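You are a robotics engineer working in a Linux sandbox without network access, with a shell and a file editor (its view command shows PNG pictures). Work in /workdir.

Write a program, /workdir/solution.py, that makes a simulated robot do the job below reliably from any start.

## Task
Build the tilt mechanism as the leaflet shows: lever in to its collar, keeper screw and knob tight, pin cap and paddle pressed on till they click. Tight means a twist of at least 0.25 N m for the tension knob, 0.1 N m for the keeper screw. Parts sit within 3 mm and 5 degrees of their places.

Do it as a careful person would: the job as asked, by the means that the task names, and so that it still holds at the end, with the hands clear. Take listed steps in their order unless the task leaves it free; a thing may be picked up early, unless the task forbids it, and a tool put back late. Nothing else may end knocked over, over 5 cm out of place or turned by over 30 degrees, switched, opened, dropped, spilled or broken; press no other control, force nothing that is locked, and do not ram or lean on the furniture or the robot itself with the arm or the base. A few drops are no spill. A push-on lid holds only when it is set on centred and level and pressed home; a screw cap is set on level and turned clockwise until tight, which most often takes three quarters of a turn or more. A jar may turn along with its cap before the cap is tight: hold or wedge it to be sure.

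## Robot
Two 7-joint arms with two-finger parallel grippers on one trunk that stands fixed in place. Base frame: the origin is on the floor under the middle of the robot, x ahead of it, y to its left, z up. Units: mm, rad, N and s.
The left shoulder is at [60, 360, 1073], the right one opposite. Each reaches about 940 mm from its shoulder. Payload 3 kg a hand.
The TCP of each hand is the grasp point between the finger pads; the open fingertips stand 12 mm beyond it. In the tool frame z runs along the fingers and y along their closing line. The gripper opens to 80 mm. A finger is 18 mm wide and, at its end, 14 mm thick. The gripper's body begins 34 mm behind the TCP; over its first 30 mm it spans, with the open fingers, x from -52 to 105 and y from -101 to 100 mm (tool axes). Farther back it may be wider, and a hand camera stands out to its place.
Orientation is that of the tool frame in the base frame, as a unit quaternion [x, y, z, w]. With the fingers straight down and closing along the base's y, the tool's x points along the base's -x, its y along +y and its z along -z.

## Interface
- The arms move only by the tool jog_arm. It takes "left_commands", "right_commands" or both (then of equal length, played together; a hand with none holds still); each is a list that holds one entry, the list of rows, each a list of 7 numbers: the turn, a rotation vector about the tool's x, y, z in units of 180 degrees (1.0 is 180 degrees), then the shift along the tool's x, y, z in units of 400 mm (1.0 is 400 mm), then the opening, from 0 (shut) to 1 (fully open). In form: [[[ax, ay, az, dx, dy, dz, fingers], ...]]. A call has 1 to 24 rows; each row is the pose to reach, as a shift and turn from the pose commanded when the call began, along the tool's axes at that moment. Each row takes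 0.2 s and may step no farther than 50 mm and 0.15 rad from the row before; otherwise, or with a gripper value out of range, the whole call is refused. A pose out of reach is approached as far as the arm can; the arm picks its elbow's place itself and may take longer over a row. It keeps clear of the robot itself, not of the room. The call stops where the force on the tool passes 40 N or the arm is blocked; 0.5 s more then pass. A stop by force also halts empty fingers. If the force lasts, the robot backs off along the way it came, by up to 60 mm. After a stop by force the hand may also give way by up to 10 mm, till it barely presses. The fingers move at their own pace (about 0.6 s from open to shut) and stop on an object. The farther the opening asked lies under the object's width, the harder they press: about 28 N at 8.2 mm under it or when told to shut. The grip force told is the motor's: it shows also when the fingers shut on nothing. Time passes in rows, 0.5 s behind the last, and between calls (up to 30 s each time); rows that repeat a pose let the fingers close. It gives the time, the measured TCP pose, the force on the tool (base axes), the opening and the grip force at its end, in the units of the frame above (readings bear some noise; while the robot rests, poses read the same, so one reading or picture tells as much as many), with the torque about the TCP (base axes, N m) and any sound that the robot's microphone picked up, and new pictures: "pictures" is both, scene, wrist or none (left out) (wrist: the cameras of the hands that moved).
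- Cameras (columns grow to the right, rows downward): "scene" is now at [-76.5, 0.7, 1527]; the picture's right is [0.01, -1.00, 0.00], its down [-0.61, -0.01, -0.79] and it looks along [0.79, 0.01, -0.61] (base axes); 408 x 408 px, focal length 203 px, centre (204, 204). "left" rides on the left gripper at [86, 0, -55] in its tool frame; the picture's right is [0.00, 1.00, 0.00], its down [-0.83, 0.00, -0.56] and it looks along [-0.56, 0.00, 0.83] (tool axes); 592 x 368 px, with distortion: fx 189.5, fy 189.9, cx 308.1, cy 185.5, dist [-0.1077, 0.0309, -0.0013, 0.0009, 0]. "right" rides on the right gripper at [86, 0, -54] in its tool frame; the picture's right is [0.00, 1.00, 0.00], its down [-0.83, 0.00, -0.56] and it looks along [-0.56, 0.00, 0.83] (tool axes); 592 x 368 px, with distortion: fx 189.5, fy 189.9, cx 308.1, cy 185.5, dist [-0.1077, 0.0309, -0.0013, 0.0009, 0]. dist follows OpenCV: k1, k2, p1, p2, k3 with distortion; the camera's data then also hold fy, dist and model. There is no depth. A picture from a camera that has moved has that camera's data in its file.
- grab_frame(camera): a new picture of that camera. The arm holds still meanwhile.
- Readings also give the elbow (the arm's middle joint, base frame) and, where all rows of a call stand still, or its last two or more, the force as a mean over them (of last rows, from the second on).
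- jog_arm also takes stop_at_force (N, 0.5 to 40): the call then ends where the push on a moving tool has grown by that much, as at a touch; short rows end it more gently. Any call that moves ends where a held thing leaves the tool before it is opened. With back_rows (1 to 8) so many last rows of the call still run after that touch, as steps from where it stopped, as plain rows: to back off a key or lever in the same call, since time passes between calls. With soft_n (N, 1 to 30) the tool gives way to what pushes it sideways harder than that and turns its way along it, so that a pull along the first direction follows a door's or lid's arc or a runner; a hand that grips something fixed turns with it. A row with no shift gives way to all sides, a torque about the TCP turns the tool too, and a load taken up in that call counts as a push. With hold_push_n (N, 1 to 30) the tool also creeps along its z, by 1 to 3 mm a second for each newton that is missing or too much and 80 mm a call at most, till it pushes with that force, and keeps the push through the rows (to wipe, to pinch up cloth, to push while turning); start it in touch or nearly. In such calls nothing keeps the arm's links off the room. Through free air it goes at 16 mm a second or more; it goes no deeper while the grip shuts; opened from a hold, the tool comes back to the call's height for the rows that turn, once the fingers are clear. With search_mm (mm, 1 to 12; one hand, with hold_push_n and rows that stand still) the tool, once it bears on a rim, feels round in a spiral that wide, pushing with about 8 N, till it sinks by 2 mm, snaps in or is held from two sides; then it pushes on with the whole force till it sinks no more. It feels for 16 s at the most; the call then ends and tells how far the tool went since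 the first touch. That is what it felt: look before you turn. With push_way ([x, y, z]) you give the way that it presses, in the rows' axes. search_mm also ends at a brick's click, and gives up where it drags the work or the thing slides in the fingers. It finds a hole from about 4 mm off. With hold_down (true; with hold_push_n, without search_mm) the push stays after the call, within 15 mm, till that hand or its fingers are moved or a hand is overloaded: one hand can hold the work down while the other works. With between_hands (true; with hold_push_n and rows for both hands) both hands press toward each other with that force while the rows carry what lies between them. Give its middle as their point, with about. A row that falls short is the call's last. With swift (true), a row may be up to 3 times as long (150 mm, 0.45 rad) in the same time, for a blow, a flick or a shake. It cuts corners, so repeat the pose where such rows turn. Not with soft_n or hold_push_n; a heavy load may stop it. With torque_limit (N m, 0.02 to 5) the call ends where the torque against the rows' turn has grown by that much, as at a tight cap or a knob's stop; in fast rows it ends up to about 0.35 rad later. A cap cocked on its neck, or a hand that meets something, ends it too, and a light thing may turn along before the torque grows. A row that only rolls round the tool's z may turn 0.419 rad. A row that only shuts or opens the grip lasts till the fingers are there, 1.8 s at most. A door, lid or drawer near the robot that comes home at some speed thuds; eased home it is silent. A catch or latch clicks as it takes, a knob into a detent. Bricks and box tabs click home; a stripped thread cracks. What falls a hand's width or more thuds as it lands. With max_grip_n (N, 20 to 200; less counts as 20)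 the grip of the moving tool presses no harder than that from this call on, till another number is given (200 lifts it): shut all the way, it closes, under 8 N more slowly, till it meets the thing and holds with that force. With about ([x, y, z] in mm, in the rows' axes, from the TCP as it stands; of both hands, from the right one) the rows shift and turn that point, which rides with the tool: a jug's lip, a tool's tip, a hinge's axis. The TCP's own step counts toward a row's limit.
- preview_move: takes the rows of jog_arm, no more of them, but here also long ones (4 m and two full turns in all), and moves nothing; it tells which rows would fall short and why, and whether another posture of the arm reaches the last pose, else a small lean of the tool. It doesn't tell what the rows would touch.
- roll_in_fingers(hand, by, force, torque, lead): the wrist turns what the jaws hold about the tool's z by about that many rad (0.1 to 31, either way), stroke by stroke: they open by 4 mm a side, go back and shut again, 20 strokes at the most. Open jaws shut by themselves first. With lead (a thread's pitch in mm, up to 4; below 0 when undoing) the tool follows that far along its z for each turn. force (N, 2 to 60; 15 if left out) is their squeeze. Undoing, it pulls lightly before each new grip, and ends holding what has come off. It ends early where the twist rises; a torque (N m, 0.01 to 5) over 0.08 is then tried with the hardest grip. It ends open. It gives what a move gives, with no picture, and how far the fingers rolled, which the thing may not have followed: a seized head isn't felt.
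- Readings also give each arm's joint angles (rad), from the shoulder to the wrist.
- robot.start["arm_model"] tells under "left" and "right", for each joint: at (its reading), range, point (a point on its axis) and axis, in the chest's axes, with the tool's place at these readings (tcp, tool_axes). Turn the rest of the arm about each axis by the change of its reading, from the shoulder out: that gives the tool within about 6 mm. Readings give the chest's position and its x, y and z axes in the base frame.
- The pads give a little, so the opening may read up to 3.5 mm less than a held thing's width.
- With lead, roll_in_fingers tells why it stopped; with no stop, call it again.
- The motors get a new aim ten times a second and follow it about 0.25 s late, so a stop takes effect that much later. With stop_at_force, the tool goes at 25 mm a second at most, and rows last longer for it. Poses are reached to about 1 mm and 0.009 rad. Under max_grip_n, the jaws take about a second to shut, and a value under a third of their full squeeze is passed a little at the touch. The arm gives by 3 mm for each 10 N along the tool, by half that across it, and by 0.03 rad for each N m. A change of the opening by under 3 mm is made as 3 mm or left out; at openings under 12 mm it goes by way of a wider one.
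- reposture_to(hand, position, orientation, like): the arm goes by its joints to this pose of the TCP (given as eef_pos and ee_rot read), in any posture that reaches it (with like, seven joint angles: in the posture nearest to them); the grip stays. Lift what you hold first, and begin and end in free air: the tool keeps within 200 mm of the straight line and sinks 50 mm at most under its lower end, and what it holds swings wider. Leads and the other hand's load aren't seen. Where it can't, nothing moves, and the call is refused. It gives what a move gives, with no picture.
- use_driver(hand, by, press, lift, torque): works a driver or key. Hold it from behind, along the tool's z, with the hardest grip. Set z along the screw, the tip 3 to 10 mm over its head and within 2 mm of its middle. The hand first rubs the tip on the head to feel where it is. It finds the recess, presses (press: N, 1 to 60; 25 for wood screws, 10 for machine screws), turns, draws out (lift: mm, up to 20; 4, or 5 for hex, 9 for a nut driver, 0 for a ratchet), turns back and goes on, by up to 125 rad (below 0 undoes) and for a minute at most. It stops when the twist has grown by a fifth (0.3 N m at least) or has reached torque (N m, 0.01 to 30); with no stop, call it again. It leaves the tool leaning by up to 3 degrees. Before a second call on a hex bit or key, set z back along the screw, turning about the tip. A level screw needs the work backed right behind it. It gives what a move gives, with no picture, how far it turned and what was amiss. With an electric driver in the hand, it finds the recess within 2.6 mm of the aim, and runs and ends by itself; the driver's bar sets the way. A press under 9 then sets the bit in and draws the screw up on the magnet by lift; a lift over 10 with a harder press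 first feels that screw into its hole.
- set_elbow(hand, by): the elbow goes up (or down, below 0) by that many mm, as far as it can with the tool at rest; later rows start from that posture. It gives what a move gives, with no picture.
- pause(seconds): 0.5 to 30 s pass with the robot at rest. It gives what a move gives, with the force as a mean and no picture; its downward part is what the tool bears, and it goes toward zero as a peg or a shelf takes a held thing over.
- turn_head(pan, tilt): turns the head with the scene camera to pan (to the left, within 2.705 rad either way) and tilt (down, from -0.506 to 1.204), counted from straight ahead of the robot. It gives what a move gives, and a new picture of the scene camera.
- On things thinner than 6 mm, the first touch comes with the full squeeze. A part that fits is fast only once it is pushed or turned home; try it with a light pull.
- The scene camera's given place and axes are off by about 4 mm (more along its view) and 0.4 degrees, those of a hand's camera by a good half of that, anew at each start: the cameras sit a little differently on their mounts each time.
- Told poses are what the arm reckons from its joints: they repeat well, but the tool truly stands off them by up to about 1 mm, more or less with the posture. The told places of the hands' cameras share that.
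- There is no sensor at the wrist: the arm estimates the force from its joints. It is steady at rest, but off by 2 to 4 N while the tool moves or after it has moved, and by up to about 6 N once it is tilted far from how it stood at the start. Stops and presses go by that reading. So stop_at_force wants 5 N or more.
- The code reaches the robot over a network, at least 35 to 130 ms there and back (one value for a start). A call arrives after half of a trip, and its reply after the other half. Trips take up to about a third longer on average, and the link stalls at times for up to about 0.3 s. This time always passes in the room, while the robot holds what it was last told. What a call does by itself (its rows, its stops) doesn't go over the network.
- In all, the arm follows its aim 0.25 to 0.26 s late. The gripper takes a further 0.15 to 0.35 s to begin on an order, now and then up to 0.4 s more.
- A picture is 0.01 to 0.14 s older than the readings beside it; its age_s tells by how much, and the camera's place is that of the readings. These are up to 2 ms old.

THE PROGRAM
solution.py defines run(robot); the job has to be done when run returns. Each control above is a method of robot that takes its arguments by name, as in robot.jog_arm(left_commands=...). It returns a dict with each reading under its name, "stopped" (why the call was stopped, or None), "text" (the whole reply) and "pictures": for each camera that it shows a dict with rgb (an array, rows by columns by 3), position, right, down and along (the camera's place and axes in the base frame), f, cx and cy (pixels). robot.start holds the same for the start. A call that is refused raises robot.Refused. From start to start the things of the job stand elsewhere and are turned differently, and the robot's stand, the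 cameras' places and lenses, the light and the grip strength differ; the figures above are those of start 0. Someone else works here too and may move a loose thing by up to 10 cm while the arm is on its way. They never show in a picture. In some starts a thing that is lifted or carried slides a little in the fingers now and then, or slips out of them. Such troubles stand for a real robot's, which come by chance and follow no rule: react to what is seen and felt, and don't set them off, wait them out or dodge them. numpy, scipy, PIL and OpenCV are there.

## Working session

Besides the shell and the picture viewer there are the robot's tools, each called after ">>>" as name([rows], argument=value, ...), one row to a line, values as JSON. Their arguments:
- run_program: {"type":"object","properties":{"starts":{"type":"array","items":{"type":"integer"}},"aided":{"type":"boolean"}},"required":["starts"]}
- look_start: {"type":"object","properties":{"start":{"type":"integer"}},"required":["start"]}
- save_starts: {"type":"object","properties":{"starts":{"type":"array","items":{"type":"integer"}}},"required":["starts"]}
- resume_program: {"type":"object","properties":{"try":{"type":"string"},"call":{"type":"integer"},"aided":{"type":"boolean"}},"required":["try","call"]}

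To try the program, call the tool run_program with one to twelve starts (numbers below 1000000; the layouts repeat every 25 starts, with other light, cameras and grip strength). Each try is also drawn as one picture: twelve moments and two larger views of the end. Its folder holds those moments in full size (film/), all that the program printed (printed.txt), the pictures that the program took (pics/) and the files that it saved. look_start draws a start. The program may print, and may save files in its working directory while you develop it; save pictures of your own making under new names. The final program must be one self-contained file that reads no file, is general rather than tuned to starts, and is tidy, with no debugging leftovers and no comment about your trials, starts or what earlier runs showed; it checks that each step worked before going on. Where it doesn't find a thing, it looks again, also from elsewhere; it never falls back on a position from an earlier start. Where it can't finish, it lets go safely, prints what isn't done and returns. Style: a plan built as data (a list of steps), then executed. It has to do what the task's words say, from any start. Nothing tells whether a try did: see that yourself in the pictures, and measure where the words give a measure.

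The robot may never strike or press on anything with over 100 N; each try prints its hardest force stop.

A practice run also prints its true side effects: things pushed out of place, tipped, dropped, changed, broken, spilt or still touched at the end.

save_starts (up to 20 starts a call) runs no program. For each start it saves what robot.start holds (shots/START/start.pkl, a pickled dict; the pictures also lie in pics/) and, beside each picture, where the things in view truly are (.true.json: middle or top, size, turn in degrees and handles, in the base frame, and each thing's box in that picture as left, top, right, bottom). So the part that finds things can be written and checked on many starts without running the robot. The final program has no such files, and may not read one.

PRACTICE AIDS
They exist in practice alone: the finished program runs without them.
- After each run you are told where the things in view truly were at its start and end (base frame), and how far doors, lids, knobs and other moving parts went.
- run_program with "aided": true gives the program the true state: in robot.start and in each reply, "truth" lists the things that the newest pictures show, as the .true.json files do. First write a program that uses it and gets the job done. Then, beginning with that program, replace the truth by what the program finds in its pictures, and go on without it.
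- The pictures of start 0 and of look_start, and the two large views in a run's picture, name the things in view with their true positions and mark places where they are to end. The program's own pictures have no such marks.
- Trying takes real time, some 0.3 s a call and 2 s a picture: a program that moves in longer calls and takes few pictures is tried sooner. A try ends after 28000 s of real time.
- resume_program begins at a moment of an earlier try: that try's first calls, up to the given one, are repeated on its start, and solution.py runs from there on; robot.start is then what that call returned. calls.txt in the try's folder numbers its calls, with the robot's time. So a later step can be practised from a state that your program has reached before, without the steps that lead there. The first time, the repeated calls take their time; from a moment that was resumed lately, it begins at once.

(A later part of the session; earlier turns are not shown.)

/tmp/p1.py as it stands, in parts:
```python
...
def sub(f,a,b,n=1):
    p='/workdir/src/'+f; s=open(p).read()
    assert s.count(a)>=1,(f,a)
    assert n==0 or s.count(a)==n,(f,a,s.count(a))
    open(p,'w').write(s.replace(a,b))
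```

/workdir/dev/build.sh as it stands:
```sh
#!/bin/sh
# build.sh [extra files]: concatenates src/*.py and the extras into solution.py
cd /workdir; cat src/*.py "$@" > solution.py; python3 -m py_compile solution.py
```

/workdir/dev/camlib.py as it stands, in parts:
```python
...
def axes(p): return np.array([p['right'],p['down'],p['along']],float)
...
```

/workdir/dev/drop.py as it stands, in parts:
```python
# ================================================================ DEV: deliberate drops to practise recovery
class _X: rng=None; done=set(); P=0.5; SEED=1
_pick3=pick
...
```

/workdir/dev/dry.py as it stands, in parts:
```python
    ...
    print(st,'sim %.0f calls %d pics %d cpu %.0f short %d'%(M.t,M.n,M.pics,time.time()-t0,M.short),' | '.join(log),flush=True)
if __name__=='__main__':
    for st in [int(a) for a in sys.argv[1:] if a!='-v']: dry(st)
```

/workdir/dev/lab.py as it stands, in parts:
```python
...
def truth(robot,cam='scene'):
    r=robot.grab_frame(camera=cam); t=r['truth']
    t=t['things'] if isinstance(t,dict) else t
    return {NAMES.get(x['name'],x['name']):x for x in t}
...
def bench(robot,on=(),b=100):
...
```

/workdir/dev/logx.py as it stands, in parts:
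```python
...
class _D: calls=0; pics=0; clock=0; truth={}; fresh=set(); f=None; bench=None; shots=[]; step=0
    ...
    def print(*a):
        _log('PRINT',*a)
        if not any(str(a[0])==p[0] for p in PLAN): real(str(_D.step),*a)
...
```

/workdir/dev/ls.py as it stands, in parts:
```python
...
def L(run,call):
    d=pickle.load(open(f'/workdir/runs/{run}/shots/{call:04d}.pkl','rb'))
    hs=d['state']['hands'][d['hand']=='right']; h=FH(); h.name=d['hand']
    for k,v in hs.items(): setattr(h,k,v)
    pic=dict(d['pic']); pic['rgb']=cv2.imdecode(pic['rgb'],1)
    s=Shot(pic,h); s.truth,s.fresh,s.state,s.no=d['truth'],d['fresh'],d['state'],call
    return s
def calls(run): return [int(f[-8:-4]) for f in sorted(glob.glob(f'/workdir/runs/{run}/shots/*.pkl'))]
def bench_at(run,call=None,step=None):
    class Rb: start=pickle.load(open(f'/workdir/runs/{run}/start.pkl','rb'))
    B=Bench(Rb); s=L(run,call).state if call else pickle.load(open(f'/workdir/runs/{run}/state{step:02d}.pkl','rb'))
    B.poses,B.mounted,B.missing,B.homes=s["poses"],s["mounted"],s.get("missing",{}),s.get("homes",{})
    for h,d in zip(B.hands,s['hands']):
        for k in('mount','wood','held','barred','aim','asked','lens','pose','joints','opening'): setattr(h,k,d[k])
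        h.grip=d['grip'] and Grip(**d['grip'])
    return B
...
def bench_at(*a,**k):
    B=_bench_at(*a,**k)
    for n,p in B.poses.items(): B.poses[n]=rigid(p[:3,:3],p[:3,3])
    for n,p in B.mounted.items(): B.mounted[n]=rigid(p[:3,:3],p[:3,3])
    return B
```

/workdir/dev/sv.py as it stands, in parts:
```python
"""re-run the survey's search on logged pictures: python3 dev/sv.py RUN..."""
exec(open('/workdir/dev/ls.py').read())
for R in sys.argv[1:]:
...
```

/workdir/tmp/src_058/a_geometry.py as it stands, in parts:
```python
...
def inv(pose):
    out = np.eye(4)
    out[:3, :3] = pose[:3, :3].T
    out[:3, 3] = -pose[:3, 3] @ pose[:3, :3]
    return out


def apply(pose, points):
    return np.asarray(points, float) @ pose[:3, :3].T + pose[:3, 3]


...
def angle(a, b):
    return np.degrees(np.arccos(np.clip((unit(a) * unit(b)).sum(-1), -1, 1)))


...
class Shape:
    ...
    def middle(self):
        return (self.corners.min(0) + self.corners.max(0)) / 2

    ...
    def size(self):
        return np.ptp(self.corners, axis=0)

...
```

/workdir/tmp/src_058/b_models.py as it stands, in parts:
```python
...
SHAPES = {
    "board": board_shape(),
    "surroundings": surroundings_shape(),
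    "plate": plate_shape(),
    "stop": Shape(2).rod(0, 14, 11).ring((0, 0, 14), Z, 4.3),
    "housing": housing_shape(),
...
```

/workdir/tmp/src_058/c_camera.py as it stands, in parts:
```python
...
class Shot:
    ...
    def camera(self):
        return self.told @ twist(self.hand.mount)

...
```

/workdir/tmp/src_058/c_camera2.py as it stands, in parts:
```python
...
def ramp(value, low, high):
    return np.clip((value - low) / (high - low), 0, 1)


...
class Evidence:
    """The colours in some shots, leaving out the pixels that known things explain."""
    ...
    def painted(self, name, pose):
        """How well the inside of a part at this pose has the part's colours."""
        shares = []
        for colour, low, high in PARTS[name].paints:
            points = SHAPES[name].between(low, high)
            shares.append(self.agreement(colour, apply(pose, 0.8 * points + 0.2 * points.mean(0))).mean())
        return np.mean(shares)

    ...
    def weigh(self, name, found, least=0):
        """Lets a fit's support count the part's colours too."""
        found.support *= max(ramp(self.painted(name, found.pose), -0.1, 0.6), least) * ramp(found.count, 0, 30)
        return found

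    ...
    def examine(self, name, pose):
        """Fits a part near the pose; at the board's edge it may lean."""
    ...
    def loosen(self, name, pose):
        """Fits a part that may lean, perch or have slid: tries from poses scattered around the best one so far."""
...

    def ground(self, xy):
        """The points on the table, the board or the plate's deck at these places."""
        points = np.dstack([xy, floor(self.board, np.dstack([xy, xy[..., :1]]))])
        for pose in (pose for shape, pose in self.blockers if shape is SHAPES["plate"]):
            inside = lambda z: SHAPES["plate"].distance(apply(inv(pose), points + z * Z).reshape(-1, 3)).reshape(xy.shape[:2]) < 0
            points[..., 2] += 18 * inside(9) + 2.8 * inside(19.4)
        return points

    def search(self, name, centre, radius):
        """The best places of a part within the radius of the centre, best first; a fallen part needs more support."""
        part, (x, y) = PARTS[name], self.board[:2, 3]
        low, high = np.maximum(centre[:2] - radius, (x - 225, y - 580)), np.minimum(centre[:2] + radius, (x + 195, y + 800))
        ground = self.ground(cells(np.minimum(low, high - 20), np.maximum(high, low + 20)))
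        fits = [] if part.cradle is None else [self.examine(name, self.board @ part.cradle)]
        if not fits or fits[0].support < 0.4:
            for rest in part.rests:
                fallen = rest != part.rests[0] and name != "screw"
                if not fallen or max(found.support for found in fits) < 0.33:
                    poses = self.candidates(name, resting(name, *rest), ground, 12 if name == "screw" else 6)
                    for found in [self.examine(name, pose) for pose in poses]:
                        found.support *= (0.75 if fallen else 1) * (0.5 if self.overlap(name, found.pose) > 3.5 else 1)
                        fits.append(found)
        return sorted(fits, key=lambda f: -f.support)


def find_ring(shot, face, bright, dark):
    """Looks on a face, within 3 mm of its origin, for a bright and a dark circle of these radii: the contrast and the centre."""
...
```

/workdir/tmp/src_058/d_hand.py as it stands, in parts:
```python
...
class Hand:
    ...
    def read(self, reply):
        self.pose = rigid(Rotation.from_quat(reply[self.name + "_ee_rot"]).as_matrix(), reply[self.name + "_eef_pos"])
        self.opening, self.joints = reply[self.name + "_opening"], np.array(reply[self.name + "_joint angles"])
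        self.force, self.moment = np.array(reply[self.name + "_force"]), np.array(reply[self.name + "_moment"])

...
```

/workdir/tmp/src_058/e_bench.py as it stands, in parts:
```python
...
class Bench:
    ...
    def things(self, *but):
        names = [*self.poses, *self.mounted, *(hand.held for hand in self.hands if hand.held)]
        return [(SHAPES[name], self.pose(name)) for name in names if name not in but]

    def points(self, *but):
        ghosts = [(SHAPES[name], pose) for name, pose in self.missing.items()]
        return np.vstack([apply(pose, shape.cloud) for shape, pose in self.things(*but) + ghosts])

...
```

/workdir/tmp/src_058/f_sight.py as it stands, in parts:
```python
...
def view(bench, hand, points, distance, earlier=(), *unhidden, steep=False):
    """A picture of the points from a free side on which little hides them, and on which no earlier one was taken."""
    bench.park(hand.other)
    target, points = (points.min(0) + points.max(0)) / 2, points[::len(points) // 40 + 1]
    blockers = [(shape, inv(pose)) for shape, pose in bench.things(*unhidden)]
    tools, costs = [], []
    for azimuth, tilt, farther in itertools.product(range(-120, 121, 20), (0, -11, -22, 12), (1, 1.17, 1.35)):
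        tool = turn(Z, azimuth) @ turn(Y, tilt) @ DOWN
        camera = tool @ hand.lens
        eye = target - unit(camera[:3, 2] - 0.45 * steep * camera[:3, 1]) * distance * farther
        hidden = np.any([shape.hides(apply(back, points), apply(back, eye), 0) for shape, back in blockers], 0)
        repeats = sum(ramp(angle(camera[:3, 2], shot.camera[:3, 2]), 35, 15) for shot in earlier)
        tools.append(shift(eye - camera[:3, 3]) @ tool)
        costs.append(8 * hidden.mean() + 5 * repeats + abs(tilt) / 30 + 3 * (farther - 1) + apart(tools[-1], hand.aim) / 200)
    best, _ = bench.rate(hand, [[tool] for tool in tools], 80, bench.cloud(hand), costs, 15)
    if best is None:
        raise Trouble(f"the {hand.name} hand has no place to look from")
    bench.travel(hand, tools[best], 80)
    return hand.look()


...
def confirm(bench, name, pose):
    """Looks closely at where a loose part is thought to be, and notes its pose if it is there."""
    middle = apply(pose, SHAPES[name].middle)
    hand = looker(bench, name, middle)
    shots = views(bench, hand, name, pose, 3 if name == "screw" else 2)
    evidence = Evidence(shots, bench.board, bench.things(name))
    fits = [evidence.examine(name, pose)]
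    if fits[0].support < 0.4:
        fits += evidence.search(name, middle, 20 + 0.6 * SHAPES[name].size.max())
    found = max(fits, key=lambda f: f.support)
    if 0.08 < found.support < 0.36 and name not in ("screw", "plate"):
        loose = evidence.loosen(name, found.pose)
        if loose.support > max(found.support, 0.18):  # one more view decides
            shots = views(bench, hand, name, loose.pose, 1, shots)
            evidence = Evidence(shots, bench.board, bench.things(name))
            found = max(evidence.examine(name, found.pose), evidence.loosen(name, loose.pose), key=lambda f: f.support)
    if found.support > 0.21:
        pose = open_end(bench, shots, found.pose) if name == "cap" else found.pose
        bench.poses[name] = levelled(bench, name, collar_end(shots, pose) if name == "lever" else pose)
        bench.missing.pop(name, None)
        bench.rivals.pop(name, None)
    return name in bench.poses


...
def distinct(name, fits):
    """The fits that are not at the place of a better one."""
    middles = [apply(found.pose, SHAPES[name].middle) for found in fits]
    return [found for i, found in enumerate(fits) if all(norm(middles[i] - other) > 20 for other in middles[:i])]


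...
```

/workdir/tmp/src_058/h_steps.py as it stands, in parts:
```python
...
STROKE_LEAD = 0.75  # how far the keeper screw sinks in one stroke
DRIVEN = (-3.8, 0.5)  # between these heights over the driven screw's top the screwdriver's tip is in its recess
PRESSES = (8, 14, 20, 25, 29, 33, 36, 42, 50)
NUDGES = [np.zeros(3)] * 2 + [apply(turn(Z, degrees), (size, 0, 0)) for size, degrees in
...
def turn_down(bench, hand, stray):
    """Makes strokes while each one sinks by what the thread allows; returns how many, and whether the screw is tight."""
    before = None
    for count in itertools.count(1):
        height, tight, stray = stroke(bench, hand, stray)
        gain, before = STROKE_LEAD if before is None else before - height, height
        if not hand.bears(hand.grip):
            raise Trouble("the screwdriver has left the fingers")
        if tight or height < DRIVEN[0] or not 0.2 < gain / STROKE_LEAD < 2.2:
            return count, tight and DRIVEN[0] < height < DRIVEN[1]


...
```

```bash
cd /workdir; export OMP_NUM_THREADS=1; cat > /tmp/e.py <<'E'
exec(open('/tmp/p1.py').read())
sub('f_sight.py','''    fits = [evidence.examine(name, pose)]
    if fits[0].support < 0.4:
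        fits += evidence.search(name, middle, 20 + 0.6 * SHAPES[name].size.max())
    found = max(fits, key=lambda f: f.support)
    if 0.08 < found.support < 0.36 and name not in ("screw", "plate"):
        loose = evidence.loosen(name, found.pose)
        if loose.support > max(found.support, 0.18):  # one more view decides
            shots = views(bench, hand, name, loose.pose, 1, shots)
            evidence = Evidence(shots, bench.board, bench.things(name))
            found = max(evidence.examine(name, found.pose), evidence.loosen(name, loose.pose), key=lambda f: f.support)
    if found.support > 0.21:
''','''    fits = [evidence.examine(name, pose)]
    if fits[0].support < 0.4:
        fits = distinct(name, fits + evidence.search(name, middle, 20 + 0.6 * SHAPES[name].size.max()))[:2]
        if fits[0].support > 0.08 and name not in ("screw", "plate"):  # one more view decides
            fits = evidence.improve(name, fits)
            shots = views(bench, hand, name, fits[0].pose, 1, shots)
            evidence = Evidence(shots, bench.board, bench.things(name))
            fits = evidence.improve(name, [evidence.examine(name, found.pose) for found in fits[:3]])
    found = fits[0]
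    if found.support > 0.21:
''')
sub('f_sight.py','''    """The fits that are not at the place of a better one."""
    middles =''','''    """The fits that are not at the place of a better one, best first."""
    fits = ranked(fits)
    middles =''')
sub('c_camera2.py','''        return sorted(fits, key=lambda f: -f.support)


def find_ring''','''        return ranked(fits)


def ranked(fits):
    return sorted(fits, key=lambda found: -found.support)


def find_ring''')
sub('c_camera2.py','''    def ground(self, xy):''','''    def improve(self, name, fits):
        """The fits, best first; if none is good, with what loosening makes of the best two."""
        fits = ranked(fits)
        return fits if fits[0].support > 0.36 else ranked(fits + [self.loosen(name, found.pose) for found in fits[:2]])

    def ground(self, xy):''')
sub('c_camera2.py','''        """Lets a fit's support count the part's colours too."""
        found.support *= max(ramp(self.painted(name, found.pose), -0.1, 0.6), least) * ramp(found.count, 0, 30)
''','''        """Lets a fit's support count the part's colours too; what lies over the table's front edge is only that edge."""
        on_table = ramp(apply(inv(self.board) @ found.pose, SHAPES[name].middle)[0], -212, -204)
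        found.support *= max(ramp(self.painted(name, found.pose), -0.1, 0.6), least) * ramp(found.count, 0, 30) * on_table
''')
sub('f_sight.py','''    tools, costs = [], []
''','''    _, extents, axes = np.linalg.svd(points - points.mean(0))
    across = np.eye(3) - np.outer(axes[0], axes[0]) * (extents[0] > 3 * extents[1])  # a rod has to be seen from around it
    tools, costs = [], []
''')
sub('f_sight.py','''ramp(angle(camera[:3, 2], shot.camera[:3, 2]), 35, 15)''','''ramp(angle(across @ camera[:3, 2], across @ shot.camera[:3, 2]), 35, 15)''')
sub('h_steps.py','''        gain, before = STROKE_LEAD if before is None else before - height, height
''','''        gain, before = min(LOOSE - height, STROKE_LEAD) if count == 1 else before - height, height
''')
sub('h_steps.py','''PRESSES = (''','''LOOSE = 5.5  # and below this one it may be in the recess of the screw that is not yet driven
PRESSES = (''')
E
python3 /tmp/e.py; grep -n "def angle" -A3 src/a_geometry.py
cat > dev/cf.py <<'E'
"""replay confirm on logged shots"""
exec(open('/workdir/dev/ls.py').read())
def replay(R,cs,name):
    B=bench_at(R,cs[0]); pool=[L(R,c) for c in cs]
    global views
    views=lambda b,h,n,p,count,earlier=(): list(earlier)+pool[len(earlier):len(earlier)+count]
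    t=time.time(); B.poses.pop(name,None); pose=B.missing.get(name)
    if pose is None: return print(R,cs,name,'no missing')
    ok=confirm(B,name,pose); tr=pool[-1].truth[name]
    print(R,cs,name,ok,ok and (B.middle(name)-tr['centre']).round(1),ok and B.poses[name][:3,2].round(2).tolist(),tr['tilt'],'%.1fs'%(time.time()-t),flush=True)
if __name__=='__main__':
  for l in open('/tmp/loose.txt'):
    a=l.split(); R,n,c=a[0],int(a[1]),int(a[3]); name=a[4]+(' lift' if a[4]=='gas' else '')
    if n==3 and R!='038_start29': replay(R,[x for x in calls(R) if x<=c][-3:],name)
  replay('058_start61',[398,400,417],'lever')
  replay('058_start61',[398,400,415],'lever')
  replay('058_start61',[415,417,398],'lever')
  replay('058_start61',[429,431,440],'lever')
  replay('058_start61',[440,442,429],'lever')
E
python3 dev/cf.py
```

```text
86:def angle(a, b):
87-    return np.degrees(np.arccos(np.clip((unit(a) * unit(b)).sum(-1), -1, 1)))
88-
89-
038_start25 [202, 204, 206] sleeve True [-0.1 -0.2 -0.7] [-0.01, 0.27, 0.96] 16 2.3s
038_start27 [351, 353, 355] lever True [ 1.1 -1.4 -2.4] [0.01, -0.92, -0.38] 112 10.9s
038_start30 [227, 229, 233] sleeve True [0.5 0.3 0.5] [0.0, 0.0, 1.0] 0 3.3s
038_start31 [132, 134, 136] pin True [ 0.2 -0.5  0. ] [-0.0, 1.0, 0.0] 90 3.9s
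048_start39 [260, 262, 264] sleeve True [-0.6  0.8  0.2] [-0.01, 0.3, 0.95] 18 3.7s
048_start42 [288, 291, 293] washer True [-0.2 -0.3  0.4] [-0.0, 0.0, 1.0] 0 3.3s
048_start52 [485, 487, 489] screwdriver True [ 0.2  2.7 -0.1] [-0.98, 0.17, 0.05] 65 5.1s
048_start59 [331, 333, 335] lever True [0.3 0.4 0.6] [-0.14, -0.99, -0.09] 95 4.9s
058_start64 [282, 284, 286] sleeve True [0.1 0.7 0.5] [-0.0, 0.0, 1.0] 0 1.9s
058_start61 [398, 400, 417] lever True [-0.3  0.1 -0.4] [0.04, -1.0, 0.0] 90 4.6s
058_start61 [398, 400, 415] lever True [-0.2  0.2 -0.1] [0.04, -1.0, 0.0] 90 4.6s
058_start61 [415, 417, 398] lever True [  8.1   1.9 -10.4] [0.06, -1.0, -0.03] 90 0.5s
058_start61 [429, 431, 440] lever False False False 92 0.4s
058_start61 [440, 442, 429] lever False False False 92 0.4s
```

```bash
cd /workdir; export OMP_NUM_THREADS=1; sed -i 's/P=0.5; SEED=1/P=0.55; SEED=7/' dev/drop.py; python3 dev/dry.py 3 2>&1 | tail -3 | cut -c1-200; sh dev/build.sh dev/logx.py dev/drop.py; rm -rf tmp/src_059; cp -r src tmp/src_059
```

```text
3 sim 1266 calls 569 pics 121 cpu 35 short 0 paddle:r g2 c1.8
```

>>> run_program(starts=[65,66,67,69,75,76,77,78,79,80,81,82], aided=true)

```text
start 65: the program ran to its end; ended at 2211 s after 1019 calls; force stops 0; side effects: tilt screw on the floor; picture: runs/059_start65/film.png
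truly, at the start (base frame, mm): mechanism plate middle [793.0, 48.0, 790.0], turned -91.0 degrees; rubber stop middle [813.0, 368.0, 756.0], turned 93.0 degrees; rocker housing middle [838.0, 200.0, 787.0], turned -80.0 degrees; pivot pin middle [633.0, 331.0, 763.0], turned 179.0 degrees; tension spring middle [869.0, 378.0, 769.0], turned -151.0 degrees; spring sleeve middle [659.0, 457.0, 767.0], turned -101.0 degrees; spring washer middle [762.0, 333.0, 758.0], turned -91.0 degrees; height lever middle [620.0, -180.0, 763.0], turned 179.0 degrees; lever keeper middle [756.0, -138.0, 769.0], turned 88.0 degrees; short gas lift middle [680.0, -231.0, 777.0], turned -1.0 degrees; pin cap middle [689.0, -382.0, 757.0], turned -110.0 degrees; tension knob middle [741.0, 410.0, 770.0], turned 55.0 degrees; keeper screw middle [563.0, -258.0, 744.0], turned 164.0 degrees; height paddle middle [761.0, -241.0, 757.0], turned 95.0 degrees; mechanism parts board middle [762.0, 8.0, 757.0], turned -91.0 degrees; cross screwdriver middle [833.0, -243.0, 764.0], turned -91.0 degrees
truly, at the end (base frame, mm): mechanism plate middle [710.0, 62.0, 790.0], turned -101.0 degrees; rocker housing middle [725.0, 59.0, 808.0], turned -102.0 degrees; tension spring middle [775.0, 49.0, 794.0], turned 106.0 degrees; spring sleeve middle [776.0, 50.0, 792.0], turned 63.0 degrees; spring washer middle [773.0, 50.0, 816.0], turned -53.0 degrees; height lever middle [652.0, 4.0, 799.0], turned 159.0 degrees; lever keeper middle [644.0, 30.0, 808.0], turned -101.0 degrees; short gas lift middle [680.0, -231.0, 777.0], turned -1.0 degrees; pin cap middle [707.0, 19.0, 791.0], turned -11.0 degrees; tension knob middle [773.0, 50.0, 840.0], turned -72.0 degrees; height paddle middle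 [762.0, -241.0, 757.0], turned 88.0 degrees
3   trouble: DROP stop
4   trouble: DROP housing
6   trouble: DROP cap
7   trouble: DROP spring
9   trouble: DROP washer
10   trouble: DROP knob
12   trouble: DROP keeper
13   trouble: DROP screw
13   trouble: the screw is not to be found
13   trouble: the screw is not to be found
13   trouble: the screw is not to be found
13   trouble: the screw is not to be found
18 Not done: set the keeper screw in its hole; tighten the keeper screw; put the screwdriver back; press the paddle on; stand the gas lift in the socket; take the hands away

start 66: the program ran to its end; ended at 1945 s after 863 calls; force stops 0; side effects: none; picture: runs/059_start66/film.png
truly, at the start (base frame, mm): mechanism plate middle [792.0, 48.0, 790.0], turned -91.0 degrees; rubber stop middle [796.0, 278.0, 756.0], turned -77.0 degrees; rocker housing middle [700.0, 210.0, 787.0], turned -91.0 degrees; pivot pin middle [633.0, 333.0, 763.0], turned 179.0 degrees; tension spring middle [863.0, 299.0, 769.0], turned 111.0 degrees; spring sleeve middle [724.0, 438.0, 767.0], turned 91.0 degrees; spring washer middle [763.0, 334.0, 758.0], turned -91.0 degrees; height lever middle [618.0, -178.0, 763.0], turned 179.0 degrees; lever keeper middle [766.0, -125.0, 769.0], turned 106.0 degrees; short gas lift middle [679.0, -229.0, 777.0], turned -1.0 degrees; pin cap middle [708.0, -91.0, 757.0], turned -70.0 degrees; tension knob middle [852.0, 410.0, 770.0], turned 117.0 degrees; keeper screw middle [572.0, -185.0, 744.0], turned 171.0 degrees; height paddle middle [759.0, -240.0, 757.0], turned 93.0 degrees
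truly, at the end (base frame, mm): mechanism plate middle [708.0, 65.0, 790.0], turned -101.0 degrees; rocker housing middle [723.0, 62.0, 808.0], turned -100.0 degrees; spring sleeve middle [773.0, 54.0, 792.0], turned -108.0 degrees; spring washer middle [771.0, 53.0, 816.0], turned -107.0 degrees; height lever middle [651.0, 5.0, 799.0], turned 166.0 degrees; lever keeper middle [651.0, 29.0, 813.0], turned -100.0 degrees; short gas lift middle [677.0, -229.0, 777.0], turned -1.0 degrees; pin cap middle [706.0, 22.0, 791.0], turned 170.0 degrees; tension knob middle [772.0, 53.0, 840.0], turned 33.0 degrees; height paddle middle [760.0, -240.0, 757.0], turned 88.0 degrees
6   trouble: DROP cap
7   trouble: DROP spring
8   trouble: DROP sleeve
10   trouble: DROP knob
11   trouble: DROP lever
12   trouble: DROP keeper
12   trouble: the keeper does not go in
12   trouble: the keeper does not go in
12   trouble: the keeper does not go in
13   trouble: the screw does not go in
13   trouble: the keeper is not in its seat
12   trouble: the keeper is no longer where it was
18 Not done: set the keeper over the lever; set the keeper screw in its hole; tighten the keeper screw; put the screwdriver back; press the paddle on; stand the gas lift in the socket; take the hands away

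start 67: the program ran to its end; ended at 878 s after 436 calls; force stops 0; side effects: none; picture: runs/059_start67/film.png
truly, at the start (base frame, mm): mechanism plate middle [711.0, 31.0, 790.0], turned 81.0 degrees; rubber stop middle [680.0, 279.0, 756.0], turned -88.0 degrees; rocker housing middle [700.0, 190.0, 787.0], turned -91.0 degrees; pivot pin middle [633.0, 312.0, 763.0], turned 179.0 degrees; tension spring middle [820.0, 248.0, 769.0], turned 27.0 degrees; spring sleeve middle [601.0, 448.0, 764.0], turned -129.0 degrees; spring washer middle [762.0, 314.0, 758.0], turned -91.0 degrees; height lever middle [619.0, -198.0, 763.0], turned 179.0 degrees; lever keeper middle [658.0, -377.0, 769.0], turned -98.0 degrees; short gas lift middle [680.0, -249.0, 777.0], turned 0.0 degrees; pin cap middle [859.0, -126.0, 757.0], turned 99.0 degrees; tension knob middle [732.0, 397.0, 770.0], turned -53.0 degrees; keeper screw middle [575.0, -184.0, 748.0], turned 165.0 degrees; height paddle middle [761.0, -260.0, 757.0], turned 87.0 degrees; mechanism parts board middle [762.0, -11.0, 757.0], turned -91.0 degrees; cross screwdriver middle [833.0, -262.0, 764.0], turned -91.0 degrees
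truly, at the end (base frame, mm): mechanism plate middle [709.0, 46.0, 790.0], turned -101.0 degrees; rocker housing middle [723.0, 43.0, 808.0], turned -101.0 degrees; tension spring middle [771.0, 34.0, 794.0], turned 0.0 degrees; spring sleeve middle [637.0, 371.0, 767.0], turned -1.0 degrees; spring washer middle [762.0, 314.0, 758.0], turned -91.0 degrees; height lever middle [619.0, -198.0, 763.0], turned 179.0 degrees; lever keeper middle [658.0, -377.0, 769.0], turned -98.0 degrees; short gas lift middle [679.0, -249.0, 777.0], turned -1.0 degrees; pin cap middle [707.0, 4.0, 791.0], turned -11.0 degrees; tension knob middle [734.0, 396.0, 770.0], turned -54.0 degrees; keeper screw middle [575.0, -184.0, 748.0], turned 165.0 degrees; height paddle middle [761.0, -260.0, 757.0], turned 87.0 degrees
3   trouble: DROP stop
4   trouble: DROP housing
5   trouble: DROP pin
6   trouble: DROP cap
8   trouble: DROP sleeve
8   trouble: the left hand did not get hold of the sleeve
8   trouble: the left hand did not get hold of the sleeve
8   trouble: the left hand did not get hold of the sleeve
8   trouble: the sleeve is no longer where it was
18 Not done: set the sleeve over the spring; lay the washer on the spring; screw the tension knob on tight; push the lever in to its collar; set the keeper over the lever; set the keeper screw in its hole; tighten the keeper screw; put the screwdriver back; press the paddle on; stand the gas lift in the socket; take the hands away

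start 69: the program ran to its end; ended at 2014 s after 909 calls; force stops 0; side effects: none; picture: runs/059_start69/film.png
truly, at the start (base frame, mm): mechanism plate middle [790.0, 140.0, 790.0], turned -90.0 degrees; rubber stop middle [664.0, 470.0, 756.0], turned -90.0 degrees; rocker housing middle [695.0, 300.0, 787.0], turned -90.0 degrees; pivot pin middle [626.0, 421.0, 763.0], turned -180.0 degrees; tension spring middle [841.0, 361.0, 769.0], turned -8.0 degrees; spring sleeve middle [701.0, 560.0, 765.0], turned 137.0 degrees; spring washer middle [755.0, 425.0, 758.0], turned -90.0 degrees; height lever middle [621.0, -90.0, 763.0], turned -180.0 degrees; lever keeper middle [779.0, -214.0, 769.0], turned 77.0 degrees; short gas lift middle [682.0, -140.0, 777.0], turned 0.0 degrees; pin cap middle [795.0, -282.0, 757.0], turned 83.0 degrees; tension knob middle [784.0, 514.0, 770.0], turned -113.0 degrees; keeper screw middle [798.0, -340.0, 753.0], turned -9.0 degrees; height paddle middle [763.0, -149.0, 757.0], turned 94.0 degrees; cross screwdriver middle [835.0, -150.0, 764.0], turned -90.0 degrees; mechanism parts board middle [760.0, 100.0, 757.0], turned -90.0 degrees
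truly, at the end (base frame, mm): mechanism plate middle [705.0, 155.0, 790.0], turned -100.0 degrees; rocker housing middle [720.0, 153.0, 808.0], turned -100.0 degrees; tension spring middle [769.0, 144.0, 794.0], turned -160.0 degrees; spring sleeve middle [768.0, 144.0, 792.0], turned -52.0 degrees; spring washer middle [769.0, 143.0, 816.0], turned -59.0 degrees; height lever middle [647.0, 96.0, 799.0], turned -6.0 degrees; lever keeper middle [639.0, 122.0, 808.0], turned -102.0 degrees; short gas lift middle [685.0, 160.0, 921.0], turned -1.0 degrees; pin cap middle [703.0, 112.0, 791.0], turned 170.0 degrees; tension knob middle [769.0, 144.0, 840.0], turned 43.0 degrees; keeper screw middle [623.0, 124.0, 804.0], turned 120.0 degrees; height paddle middle [624.0, -29.0, 797.0], turned 156.0 degrees
3   trouble: DROP stop
6   trouble: DROP cap
7   trouble: DROP spring
8   trouble: DROP sleeve
9   trouble: DROP washer
11   trouble: DROP lever
11   trouble: the lever does not go in
14   trouble: DROP screwdriver
14   trouble: DROP laid
18 The tilt mechanism is built.

start 75: the program ran to its end; ended at 1926 s after 836 calls; force stops 0; side effects: none; picture: runs/059_start75/film.png
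truly, at the start (base frame, mm): mechanism plate middle [790.0, 40.0, 790.0], turned -90.0 degrees; rubber stop middle [793.0, 190.0, 756.0], turned -55.0 degrees; rocker housing middle [883.0, 233.0, 787.0], turned 175.0 degrees; pivot pin middle [626.0, 321.0, 763.0], turned -180.0 degrees; tension spring middle [742.0, 238.0, 769.0], turned -172.0 degrees; spring sleeve middle [668.0, 465.0, 764.0], turned -113.0 degrees; spring washer middle [755.0, 325.0, 758.0], turned -90.0 degrees; height lever middle [621.0, -190.0, 763.0], turned -180.0 degrees; lever keeper middle [678.0, -375.0, 769.0], turned 100.0 degrees; short gas lift middle [682.0, -240.0, 777.0], turned 0.0 degrees; pin cap middle [793.0, -341.0, 757.0], turned -54.0 degrees; tension knob middle [799.0, 399.0, 770.0], turned 126.0 degrees; keeper screw middle [626.0, -462.0, 744.0], turned 16.0 degrees; height paddle middle [763.0, -249.0, 757.0], turned 97.0 degrees; cross screwdriver middle [835.0, -250.0, 764.0], turned -90.0 degrees; mechanism parts board middle [760.0, 0.0, 757.0], turned -90.0 degrees
truly, at the end (base frame, mm): mechanism plate middle [705.0, 55.0, 790.0], turned -100.0 degrees; rocker housing middle [719.0, 53.0, 808.0], turned -100.0 degrees; spring sleeve middle [770.0, 43.0, 792.0], turned -144.0 degrees; spring washer middle [768.0, 43.0, 816.0], turned -35.0 degrees; height lever middle [647.0, -5.0, 799.0], turned 171.0 degrees; lever keeper middle [738.0, -494.0, 766.0], turned 32.0 degrees; short gas lift middle [681.0, -240.0, 777.0], turned 0.0 degrees; pin cap middle [704.0, 13.0, 791.0], turned 170.0 degrees; tension knob middle [769.0, 43.0, 840.0], turned 53.0 degrees; height paddle middle [763.0, -249.0, 757.0], turned 103.0 degrees
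3   trouble: DROP stop
7   trouble: DROP spring
8   trouble: the left hand did not get through: stopped in row 10 (left hand): the held thing left the tool; the commanded pose is now the measured one
9   trouble: DROP washer
11   trouble: DROP lever
12   trouble: DROP keeper
12   trouble: the keeper is not to be found
12   trouble: the keeper is no longer where it was
12   trouble: the keeper is no longer where it was
12   trouble: there is no way to take the keeper
18 Not done: set the keeper over the lever; set the keeper screw in its hole; tighten the keeper screw; put the screwdriver back; press the paddle on; stand the gas lift in the socket; take the hands away

start 76: the program ran to its end; ended at 1862 s after 833 calls; force stops 0; side effects: none; picture: runs/059_start76/film.png
truly, at the start (base frame, mm): mechanism plate middle [787.0, 156.0, 790.0], turned -91.0 degrees; rubber stop middle [672.0, 409.0, 756.0], turned 87.0 degrees; rocker housing middle [745.0, 308.0, 787.0], turned -94.0 degrees; pivot pin middle [628.0, 440.0, 763.0], turned 179.0 degrees; tension spring middle [833.0, 404.0, 769.0], turned -6.0 degrees; spring sleeve middle [731.0, 504.0, 767.0], turned -91.0 degrees; spring washer middle [757.0, 442.0, 758.0], turned -91.0 degrees; height lever middle [614.0, -71.0, 763.0], turned 179.0 degrees; lever keeper middle [735.0, -237.0, 769.0], turned -179.0 degrees; short gas lift middle [674.0, -122.0, 777.0], turned -1.0 degrees; pin cap middle [697.0, -251.0, 757.0], turned -127.0 degrees; tension knob middle [573.0, 552.0, 765.0], turned -74.0 degrees; keeper screw middle [664.0, -312.0, 753.0], turned 12.0 degrees; height paddle middle [755.0, -132.0, 757.0], turned 93.0 degrees; cross screwdriver middle [827.0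, -135.0, 764.0], turned -91.0 degrees; mechanism parts board middle [756.0, 117.0, 757.0], turned -91.0 degrees
truly, at the end (base frame, mm): mechanism plate middle [704.0, 171.0, 790.0], turned -101.0 degrees; rocker housing middle [718.0, 169.0, 808.0], turned -101.0 degrees; tension spring middle [768.0, 159.0, 794.0], turned -47.0 degrees; spring sleeve middle [767.0, 159.0, 792.0], turned 9.0 degrees; spring washer middle [767.0, 159.0, 816.0], turned 12.0 degrees; height lever middle [645.0, 113.0, 799.0], turned -7.0 degrees; lever keeper middle [637.0, 138.0, 808.0], turned -103.0 degrees; short gas lift middle [684.0, 176.0, 921.0], turned -4.0 degrees; pin cap middle [701.0, 128.0, 791.0], turned -11.0 degrees; tension knob middle [767.0, 158.0, 840.0], turned -133.0 degrees; keeper screw middle [621.0, 141.0, 804.0], turned 139.0 degrees; height paddle middle [620.0, -12.0, 797.0], turned 43.0 degrees
3   trouble: DROP stop
5   trouble: DROP pin
8   trouble: DROP sleeve
8   trouble: the left hand did not get through: stopped in row 8 (left hand): the held thing left the tool; the commanded pose is now the measured one
9   trouble: DROP washer
12   trouble: DROP keeper
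14   trouble: DROP laid
18 The tilt mechanism is built.

start 77: the program ran to its end; ended at 2364 s after 1100 calls; force stops 0; side effects: tilt lift on the floor; picture: runs/059_start77/film.png
truly, at the start (base frame, mm): mechanism plate middle [798.0, 141.0, 790.0], turned -89.0 degrees; rubber stop middle [837.0, 315.0, 756.0], turned -48.0 degrees; rocker housing middle [701.0, 299.0, 787.0], turned -89.0 degrees; pivot pin middle [630.0, 419.0, 763.0], turned -179.0 degrees; tension spring middle [845.0, 413.0, 769.0], turned -106.0 degrees; spring sleeve middle [703.0, 543.0, 767.0], turned -46.0 degrees; spring washer middle [759.0, 425.0, 758.0], turned -89.0 degrees; height lever middle [632.0, -92.0, 763.0], turned -179.0 degrees; lever keeper middle [740.0, 9.0, 769.0], turned -149.0 degrees; short gas lift middle [694.0, -141.0, 777.0], turned 1.0 degrees; pin cap middle [732.0, -282.0, 757.0], turned 96.0 degrees; tension knob middle [788.0, 497.0, 770.0], turned -55.0 degrees; keeper screw middle [614.0, -334.0, 753.0], turned 26.0 degrees; height paddle middle [775.0, -149.0, 757.0], turned 95.0 degrees; mechanism parts board middle [769.0, 100.0, 757.0], turned -89.0 degrees; cross screwdriver middle [847.0, -149.0, 764.0], turned -89.0 degrees
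truly, at the end (base frame, mm): mechanism plate middle [714.0, 154.0, 790.0], turned -99.0 degrees; rocker housing middle [728.0, 152.0, 808.0], turned -99.0 degrees; tension spring middle [778.0, 144.0, 794.0], turned -130.0 degrees; spring sleeve middle [778.0, 143.0, 792.0], turned 124.0 degrees; spring washer middle [778.0, 143.0, 816.0], turned -135.0 degrees; height lever middle [657.0, 94.0, 799.0], turned -6.0 degrees; lever keeper middle [648.0, 119.0, 808.0], turned -100.0 degrees; short gas lift middle [713.0, -768.0, 25.0], turned 173.0 degrees; pin cap middle [713.0, 112.0, 791.0], turned 171.0 degrees; tension knob middle [778.0, 144.0, 840.0], turned -161.0 degrees; keeper screw middle [633.0, 122.0, 804.0], turned -22.0 degrees; height paddle middle [636.0, -31.0, 797.0], turned 14.0 degrees
5   trouble: DROP pin
6   trouble: DROP cap
9   trouble: DROP washer
12   trouble: DROP keeper
13   trouble: DROP screw
14   trouble: DROP screwdriver
14   trouble: DROP laid
17   trouble: DROP gas lift
17   trouble: the right hand did not get through: stopped in row 2 (right hand): the held thing left the tool; the commanded pose is now the measured one
17   trouble: the right hand did not get through: stopped in row 12 (right hand): the held thing left the tool; the commanded pose is now the measured one
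17   trouble: the gas lift is not to be found
17   trouble: the gas lift is not to be found
18 Not done: stand the gas lift in the socket; take the hands away

start 78: the program ran to its end; ended at 2076 s after 922 calls; force stops 0; side effects: none; picture: runs/059_start78/film.png
truly, at the start (base frame, mm): mechanism plate middle [778.0, 61.0, 790.0], turned 86.0 degrees; rubber stop middle [829.0, 363.0, 756.0], turned 136.0 degrees; rocker housing middle [701.0, 205.0, 787.0], turned -91.0 degrees; pivot pin middle [634.0, 327.0, 763.0], turned 179.0 degrees; tension spring middle [823.0, 274.0, 769.0], turned -175.0 degrees; spring sleeve middle [854.0, 440.0, 767.0], turned 24.0 degrees; spring washer middle [763.0, 328.0, 758.0], turned -91.0 degrees; height lever middle [619.0, -184.0, 763.0], turned 179.0 degrees; lever keeper middle [721.0, -398.0, 769.0], turned -110.0 degrees; short gas lift middle [679.0, -235.0, 777.0], turned -1.0 degrees; pin cap middle [750.0, -346.0, 757.0], turned -91.0 degrees; tension knob middle [617.0, 430.0, 770.0], turned -41.0 degrees; keeper screw middle [552.0, -212.0, 744.0], turned -31.0 degrees; height paddle middle [760.0, -246.0, 757.0], turned 92.0 degrees; mechanism parts board middle [762.0, 3.0, 757.0], turned -91.0 degrees; cross screwdriver middle [832.0, -248.0, 764.0], turned -91.0 degrees
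truly, at the end (base frame, mm): mechanism plate middle [708.0, 56.0, 790.0], turned -102.0 degrees; rocker housing middle [723.0, 53.0, 808.0], turned -102.0 degrees; pivot pin middle [715.0, 57.0, 791.0], turned 168.0 degrees; tension spring middle [772.0, 42.0, 794.0], turned 138.0 degrees; spring sleeve middle [772.0, 41.0, 792.0], turned 64.0 degrees; spring washer middle [771.0, 43.0, 816.0], turned -146.0 degrees; height lever middle [650.0, -1.0, 799.0], turned 164.0 degrees; lever keeper middle [642.0, 24.0, 808.0], turned -104.0 degrees; short gas lift middle [689.0, 60.0, 921.0], turned -27.0 degrees; pin cap middle [706.0, 14.0, 791.0], turned -12.0 degrees; tension knob middle [772.0, 43.0, 840.0], turned -153.0 degrees; keeper screw middle [626.0, 28.0, 804.0], turned -63.0 degrees; height paddle middle [624.0, -126.0, 797.0], turned 133.0 degrees
3   trouble: DROP stop
5   trouble: DROP knob
5   trouble: DROP pin
6   trouble: DROP cap
7   trouble: DROP spring
8   trouble: DROP sleeve
9   trouble: DROP washer
12   trouble: DROP keeper
16   trouble: DROP paddle
18 The tilt mechanism is built.

start 79: the program ran to its end; ended at 2350 s after 1084 calls; force stops 0; side effects: tilt driver on the floor; picture: runs/059_start79/film.png
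truly, at the start (base frame, mm): mechanism plate middle [797.0, 143.0, 790.0], turned -89.0 degrees; rubber stop middle [677.0, 261.0, 756.0], turned -46.0 degrees; rocker housing middle [711.0, 320.0, 787.0], turned -89.0 degrees; pivot pin middle [627.0, 421.0, 763.0], turned -179.0 degrees; tension spring middle [823.0, 278.0, 769.0], turned -116.0 degrees; spring sleeve middle [801.0, 515.0, 767.0], turned -76.0 degrees; spring washer middle [756.0, 427.0, 758.0], turned -89.0 degrees; height lever middle [632.0, -90.0, 763.0], turned -179.0 degrees; lever keeper middle [713.0, -304.0, 769.0], turned -89.0 degrees; short gas lift middle [695.0, -139.0, 777.0], turned 1.0 degrees; pin cap middle [815.0, -296.0, 757.0], turned 156.0 degrees; tension knob middle [601.0, 508.0, 770.0], turned -87.0 degrees; height paddle middle [776.0, -146.0, 757.0], turned 95.0 degrees; cross screwdriver middle [848.0, -146.0, 764.0], turned -89.0 degrees; mechanism parts board middle [768.0, 103.0, 757.0], turned -89.0 degrees
truly, at the end (base frame, mm): mechanism plate middle [712.0, 156.0, 790.0], turned -99.0 degrees; rocker housing middle [727.0, 154.0, 808.0], turned -99.0 degrees; tension spring middle [775.0, 146.0, 794.0], turned -59.0 degrees; spring sleeve middle [776.0, 145.0, 792.0], turned 65.0 degrees; spring washer middle [776.0, 146.0, 816.0], turned -118.0 degrees; height lever middle [657.0, 95.0, 799.0], turned -8.0 degrees; lever keeper middle [648.0, 119.0, 808.0], turned -100.0 degrees; short gas lift middle [694.0, -139.0, 777.0], turned 1.0 degrees; pin cap middle [712.0, 112.0, 791.0], turned -9.0 degrees; tension knob middle [777.0, 146.0, 840.0], turned -152.0 degrees; keeper screw middle [631.0, 122.0, 810.0], turned -37.0 degrees; height paddle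 middle [776.0, -146.0, 757.0], turned 103.0 degrees
1   trouble: DROP stop
4   trouble: DROP housing
5   trouble: the left hand did not get through: stopped in row 8 (left hand): the held thing left the tool; the commanded pose is now the measured one
5   trouble: DROP pin
11   trouble: DROP lever
11   trouble: the lever does not go in
14   trouble: DROP screwdriver
14   trouble: the left hand did not get through: stopped in row 6 (left hand): the held thing left the tool; the commanded pose is now the measured one
14   trouble: the screwdriver is not to be found
14   trouble: the screwdriver is not to be found
14   trouble: the screwdriver is not to be found
15   trouble: the screwdriver is not to be found
15   trouble: the screwdriver is not to be found
18 Not done: tighten the keeper screw; put the screwdriver back; press the paddle on; stand the gas lift in the socket; take the hands away

start 80: the program ran to its end; ended at 2402 s after 1079 calls; force stops 0; side effects: none; picture: runs/059_start80/film.png
truly, at the start (base frame, mm): mechanism plate middle [801.0, 56.0, 790.0], turned 90.0 degrees; rubber stop middle [872.0, 332.0, 756.0], turned 140.0 degrees; rocker housing middle [704.0, 193.0, 787.0], turned -91.0 degrees; pivot pin middle [636.0, 315.0, 763.0], turned 179.0 degrees; tension spring middle [890.0, 245.0, 769.0], turned -18.0 degrees; spring sleeve middle [611.0, 455.0, 764.0], turned -32.0 degrees; spring washer middle [765.0, 317.0, 758.0], turned -91.0 degrees; height lever middle [625.0, -196.0, 763.0], turned 179.0 degrees; lever keeper middle [737.0, -393.0, 769.0], turned -27.0 degrees; short gas lift middle [686.0, -247.0, 777.0], turned 0.0 degrees; pin cap middle [780.0, -404.0, 757.0], turned -160.0 degrees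; tension knob middle [764.0, 434.0, 770.0], turned -114.0 degrees; keeper screw middle [617.0, -352.0, 753.0], turned 146.0 degrees; height paddle middle [767.0, -257.0, 757.0], turned 94.0 degrees; cross screwdriver middle [839.0, -259.0, 764.0], turned -91.0 degrees; mechanism parts board middle [767.0, -8.0, 757.0], turned -91.0 degrees
truly, at the end (base frame, mm): mechanism plate middle [712.0, 44.0, 790.0], turned -101.0 degrees; rocker housing middle [726.0, 42.0, 808.0], turned -101.0 degrees; pivot pin middle [718.0, 44.0, 791.0], turned 169.0 degrees; spring sleeve middle [777.0, 32.0, 792.0], turned 90.0 degrees; spring washer middle [775.0, 32.0, 816.0], turned -86.0 degrees; height lever middle [654.0, -14.0, 799.0], turned 166.0 degrees; lever keeper middle [646.0, 11.0, 808.0], turned -103.0 degrees; short gas lift middle [692.0, 48.0, 921.0], turned -24.0 degrees; pin cap middle [710.0, 1.0, 791.0], turned -11.0 degrees; tension knob middle [776.0, 32.0, 840.0], turned -67.0 degrees; keeper screw middle [630.0, 14.0, 804.0], turned 170.0 degrees; height paddle middle [631.0, -139.0, 797.0], turned 139.0 degrees
4   trouble: the housing does not go in
4   trouble: the housing is no longer where it was
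6   trouble: DROP cap
6   trouble: the cap is no longer where it was
7   trouble: DROP spring
7   trouble: the left hand did not get hold of the spring
7   trouble: the left hand did not get hold of the spring
10   trouble: DROP knob
10   trouble: the knob has left the fingers
10   trouble: the left hand did not get hold of the knob
13   trouble: DROP screw
14   trouble: DROP screwdriver
16   trouble: DROP paddle
18 The tilt mechanism is built.

start 81: the program ran to its end; ended at 2456 s after 1107 calls; force stops 0; side effects: none; picture: runs/059_start81/film.png
truly, at the start (base frame, mm): mechanism plate middle [790.0, 90.0, 790.0], turned -90.0 degrees; rubber stop middle [666.0, 316.0, 756.0], turned -2.0 degrees; rocker housing middle [695.0, 250.0, 787.0], turned -90.0 degrees; pivot pin middle [626.0, 371.0, 763.0], turned -180.0 degrees; tension spring middle [805.0, 368.0, 769.0], turned -98.0 degrees; spring sleeve middle [839.0, 483.0, 767.0], turned 41.0 degrees; spring washer middle [755.0, 375.0, 758.0], turned -90.0 degrees; height lever middle [621.0, -140.0, 763.0], turned -180.0 degrees; lever keeper middle [793.0, -112.0, 769.0], turned 176.0 degrees; short gas lift middle [682.0, -190.0, 777.0], turned 0.0 degrees; pin cap middle [780.0, -302.0, 757.0], turned 22.0 degrees; tension knob middle [662.0, 516.0, 765.0], turned 74.0 degrees; keeper screw middle [577.0, -279.0, 744.0], turned 148.0 degrees; height paddle middle [763.0, -199.0, 757.0], turned 94.0 degrees; cross screwdriver middle [835.0, -200.0, 764.0], turned -90.0 degrees; mechanism parts board middle [760.0, 50.0, 757.0], turned -90.0 degrees
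truly, at the end (base frame, mm): mechanism plate middle [706.0, 103.0, 790.0], turned -100.0 degrees; rocker housing middle [721.0, 100.0, 808.0], turned -100.0 degrees; tension spring middle [771.0, 92.0, 794.0], turned -54.0 degrees; spring sleeve middle [771.0, 91.0, 792.0], turned 92.0 degrees; spring washer middle [770.0, 92.0, 816.0], turned -90.0 degrees; height lever middle [649.0, 43.0, 799.0], turned 166.0 degrees; lever keeper middle [640.0, 68.0, 808.0], turned -103.0 degrees; short gas lift middle [681.0, -190.0, 777.0], turned 0.0 degrees; pin cap middle [704.0, 60.0, 791.0], turned 170.0 degrees; tension knob middle [770.0, 91.0, 840.0], turned -24.0 degrees; keeper screw middle [624.0, 71.0, 804.0], turned -140.0 degrees; height paddle middle [745.0, -216.0, 757.0], turned 115.0 degrees
4   trouble: DROP housing
5   trouble: DROP pin
7   trouble: DROP spring
7   trouble: the spring is not to be found
7   trouble: the spring is no longer where it was
8   trouble: DROP sleeve
8   trouble: the sleeve is no longer where it was
9   trouble: DROP washer
13   trouble: the screw does not go in
14   trouble: DROP screwdriver
16   trouble: there is no way to take the paddle
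16   trouble: there is no way to take the paddle
16   trouble: there is no way to take the paddle
16   trouble: there is no way to take the paddle
16   trouble: there is no way to take the paddle
18 Not done: press the paddle on; stand the gas lift in the socket; take the hands away

start 82: the program ran to its end; ended at 1447 s after 656 calls; force stops 0; side effects: none; picture: runs/059_start82/film.png
truly, at the start (base frame, mm): mechanism plate middle [790.0, 40.0, 790.0], turned -90.0 degrees; rubber stop middle [875.0, 160.0, 756.0], turned -20.0 degrees; rocker housing middle [728.0, 210.0, 787.0], turned -120.0 degrees; pivot pin middle [626.0, 321.0, 763.0], turned -180.0 degrees; tension spring middle [685.0, 328.0, 769.0], turned -90.0 degrees; spring sleeve middle [650.0, 423.0, 767.0], turned -44.0 degrees; spring washer middle [755.0, 325.0, 758.0], turned -90.0 degrees; height lever middle [621.0, -190.0, 763.0], turned -180.0 degrees; lever keeper middle [694.0, -386.0, 769.0], turned 63.0 degrees; short gas lift middle [682.0, -240.0, 777.0], turned 0.0 degrees; pin cap middle [766.0, -178.0, 757.0], turned 175.0 degrees; tension knob middle [847.0, 422.0, 770.0], turned -44.0 degrees; height paddle middle [763.0, -249.0, 757.0], turned 94.0 degrees; cross screwdriver middle [835.0, -250.0, 764.0], turned -90.0 degrees
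truly, at the end (base frame, mm): mechanism plate middle [705.0, 54.0, 790.0], turned -100.0 degrees; rocker housing middle [720.0, 52.0, 808.0], turned -100.0 degrees; pivot pin middle [712.0, 55.0, 791.0], turned -10.0 degrees; spring sleeve middle [770.0, 44.0, 792.0], turned 110.0 degrees; spring washer middle [769.0, 43.0, 816.0], turned -115.0 degrees; height lever middle [648.0, -5.0, 799.0], turned -11.0 degrees; lever keeper middle [671.0, -420.0, 757.0], turned -153.0 degrees; short gas lift middle [683.0, -240.0, 777.0], turned 180.0 degrees; pin cap middle [704.0, 11.0, 791.0], turned 170.0 degrees; tension knob middle [769.0, 43.0, 840.0], turned -148.0 degrees; height paddle middle [763.0, -249.0, 757.0], turned 88.0 degrees
truly, parts that move: spares box inner wall turns from 90 (shut) to 0 (open) degrees: 0 at the start, 0 to 0 on the way, 0 at the end
3   trouble: DROP stop
5   trouble: the sleeve did not stay in the left hand
5   trouble: DROP sleeve
6   trouble: DROP cap
7   trouble: DROP spring
11   trouble: DROP lever
12   trouble: DROP keeper
12   trouble: the right hand did not get hold of the keeper
12   trouble: the right hand did not get hold of the keeper
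12   trouble: the right hand did not get hold of the keeper
12   trouble: the right hand did not get hold of the keeper
18 Not done: set the keeper over the lever; set the keeper screw in its hole; tighten the keeper screw; put the screwdriver back; press the paddle on; stand the gas lift in the socket; take the hands away
```

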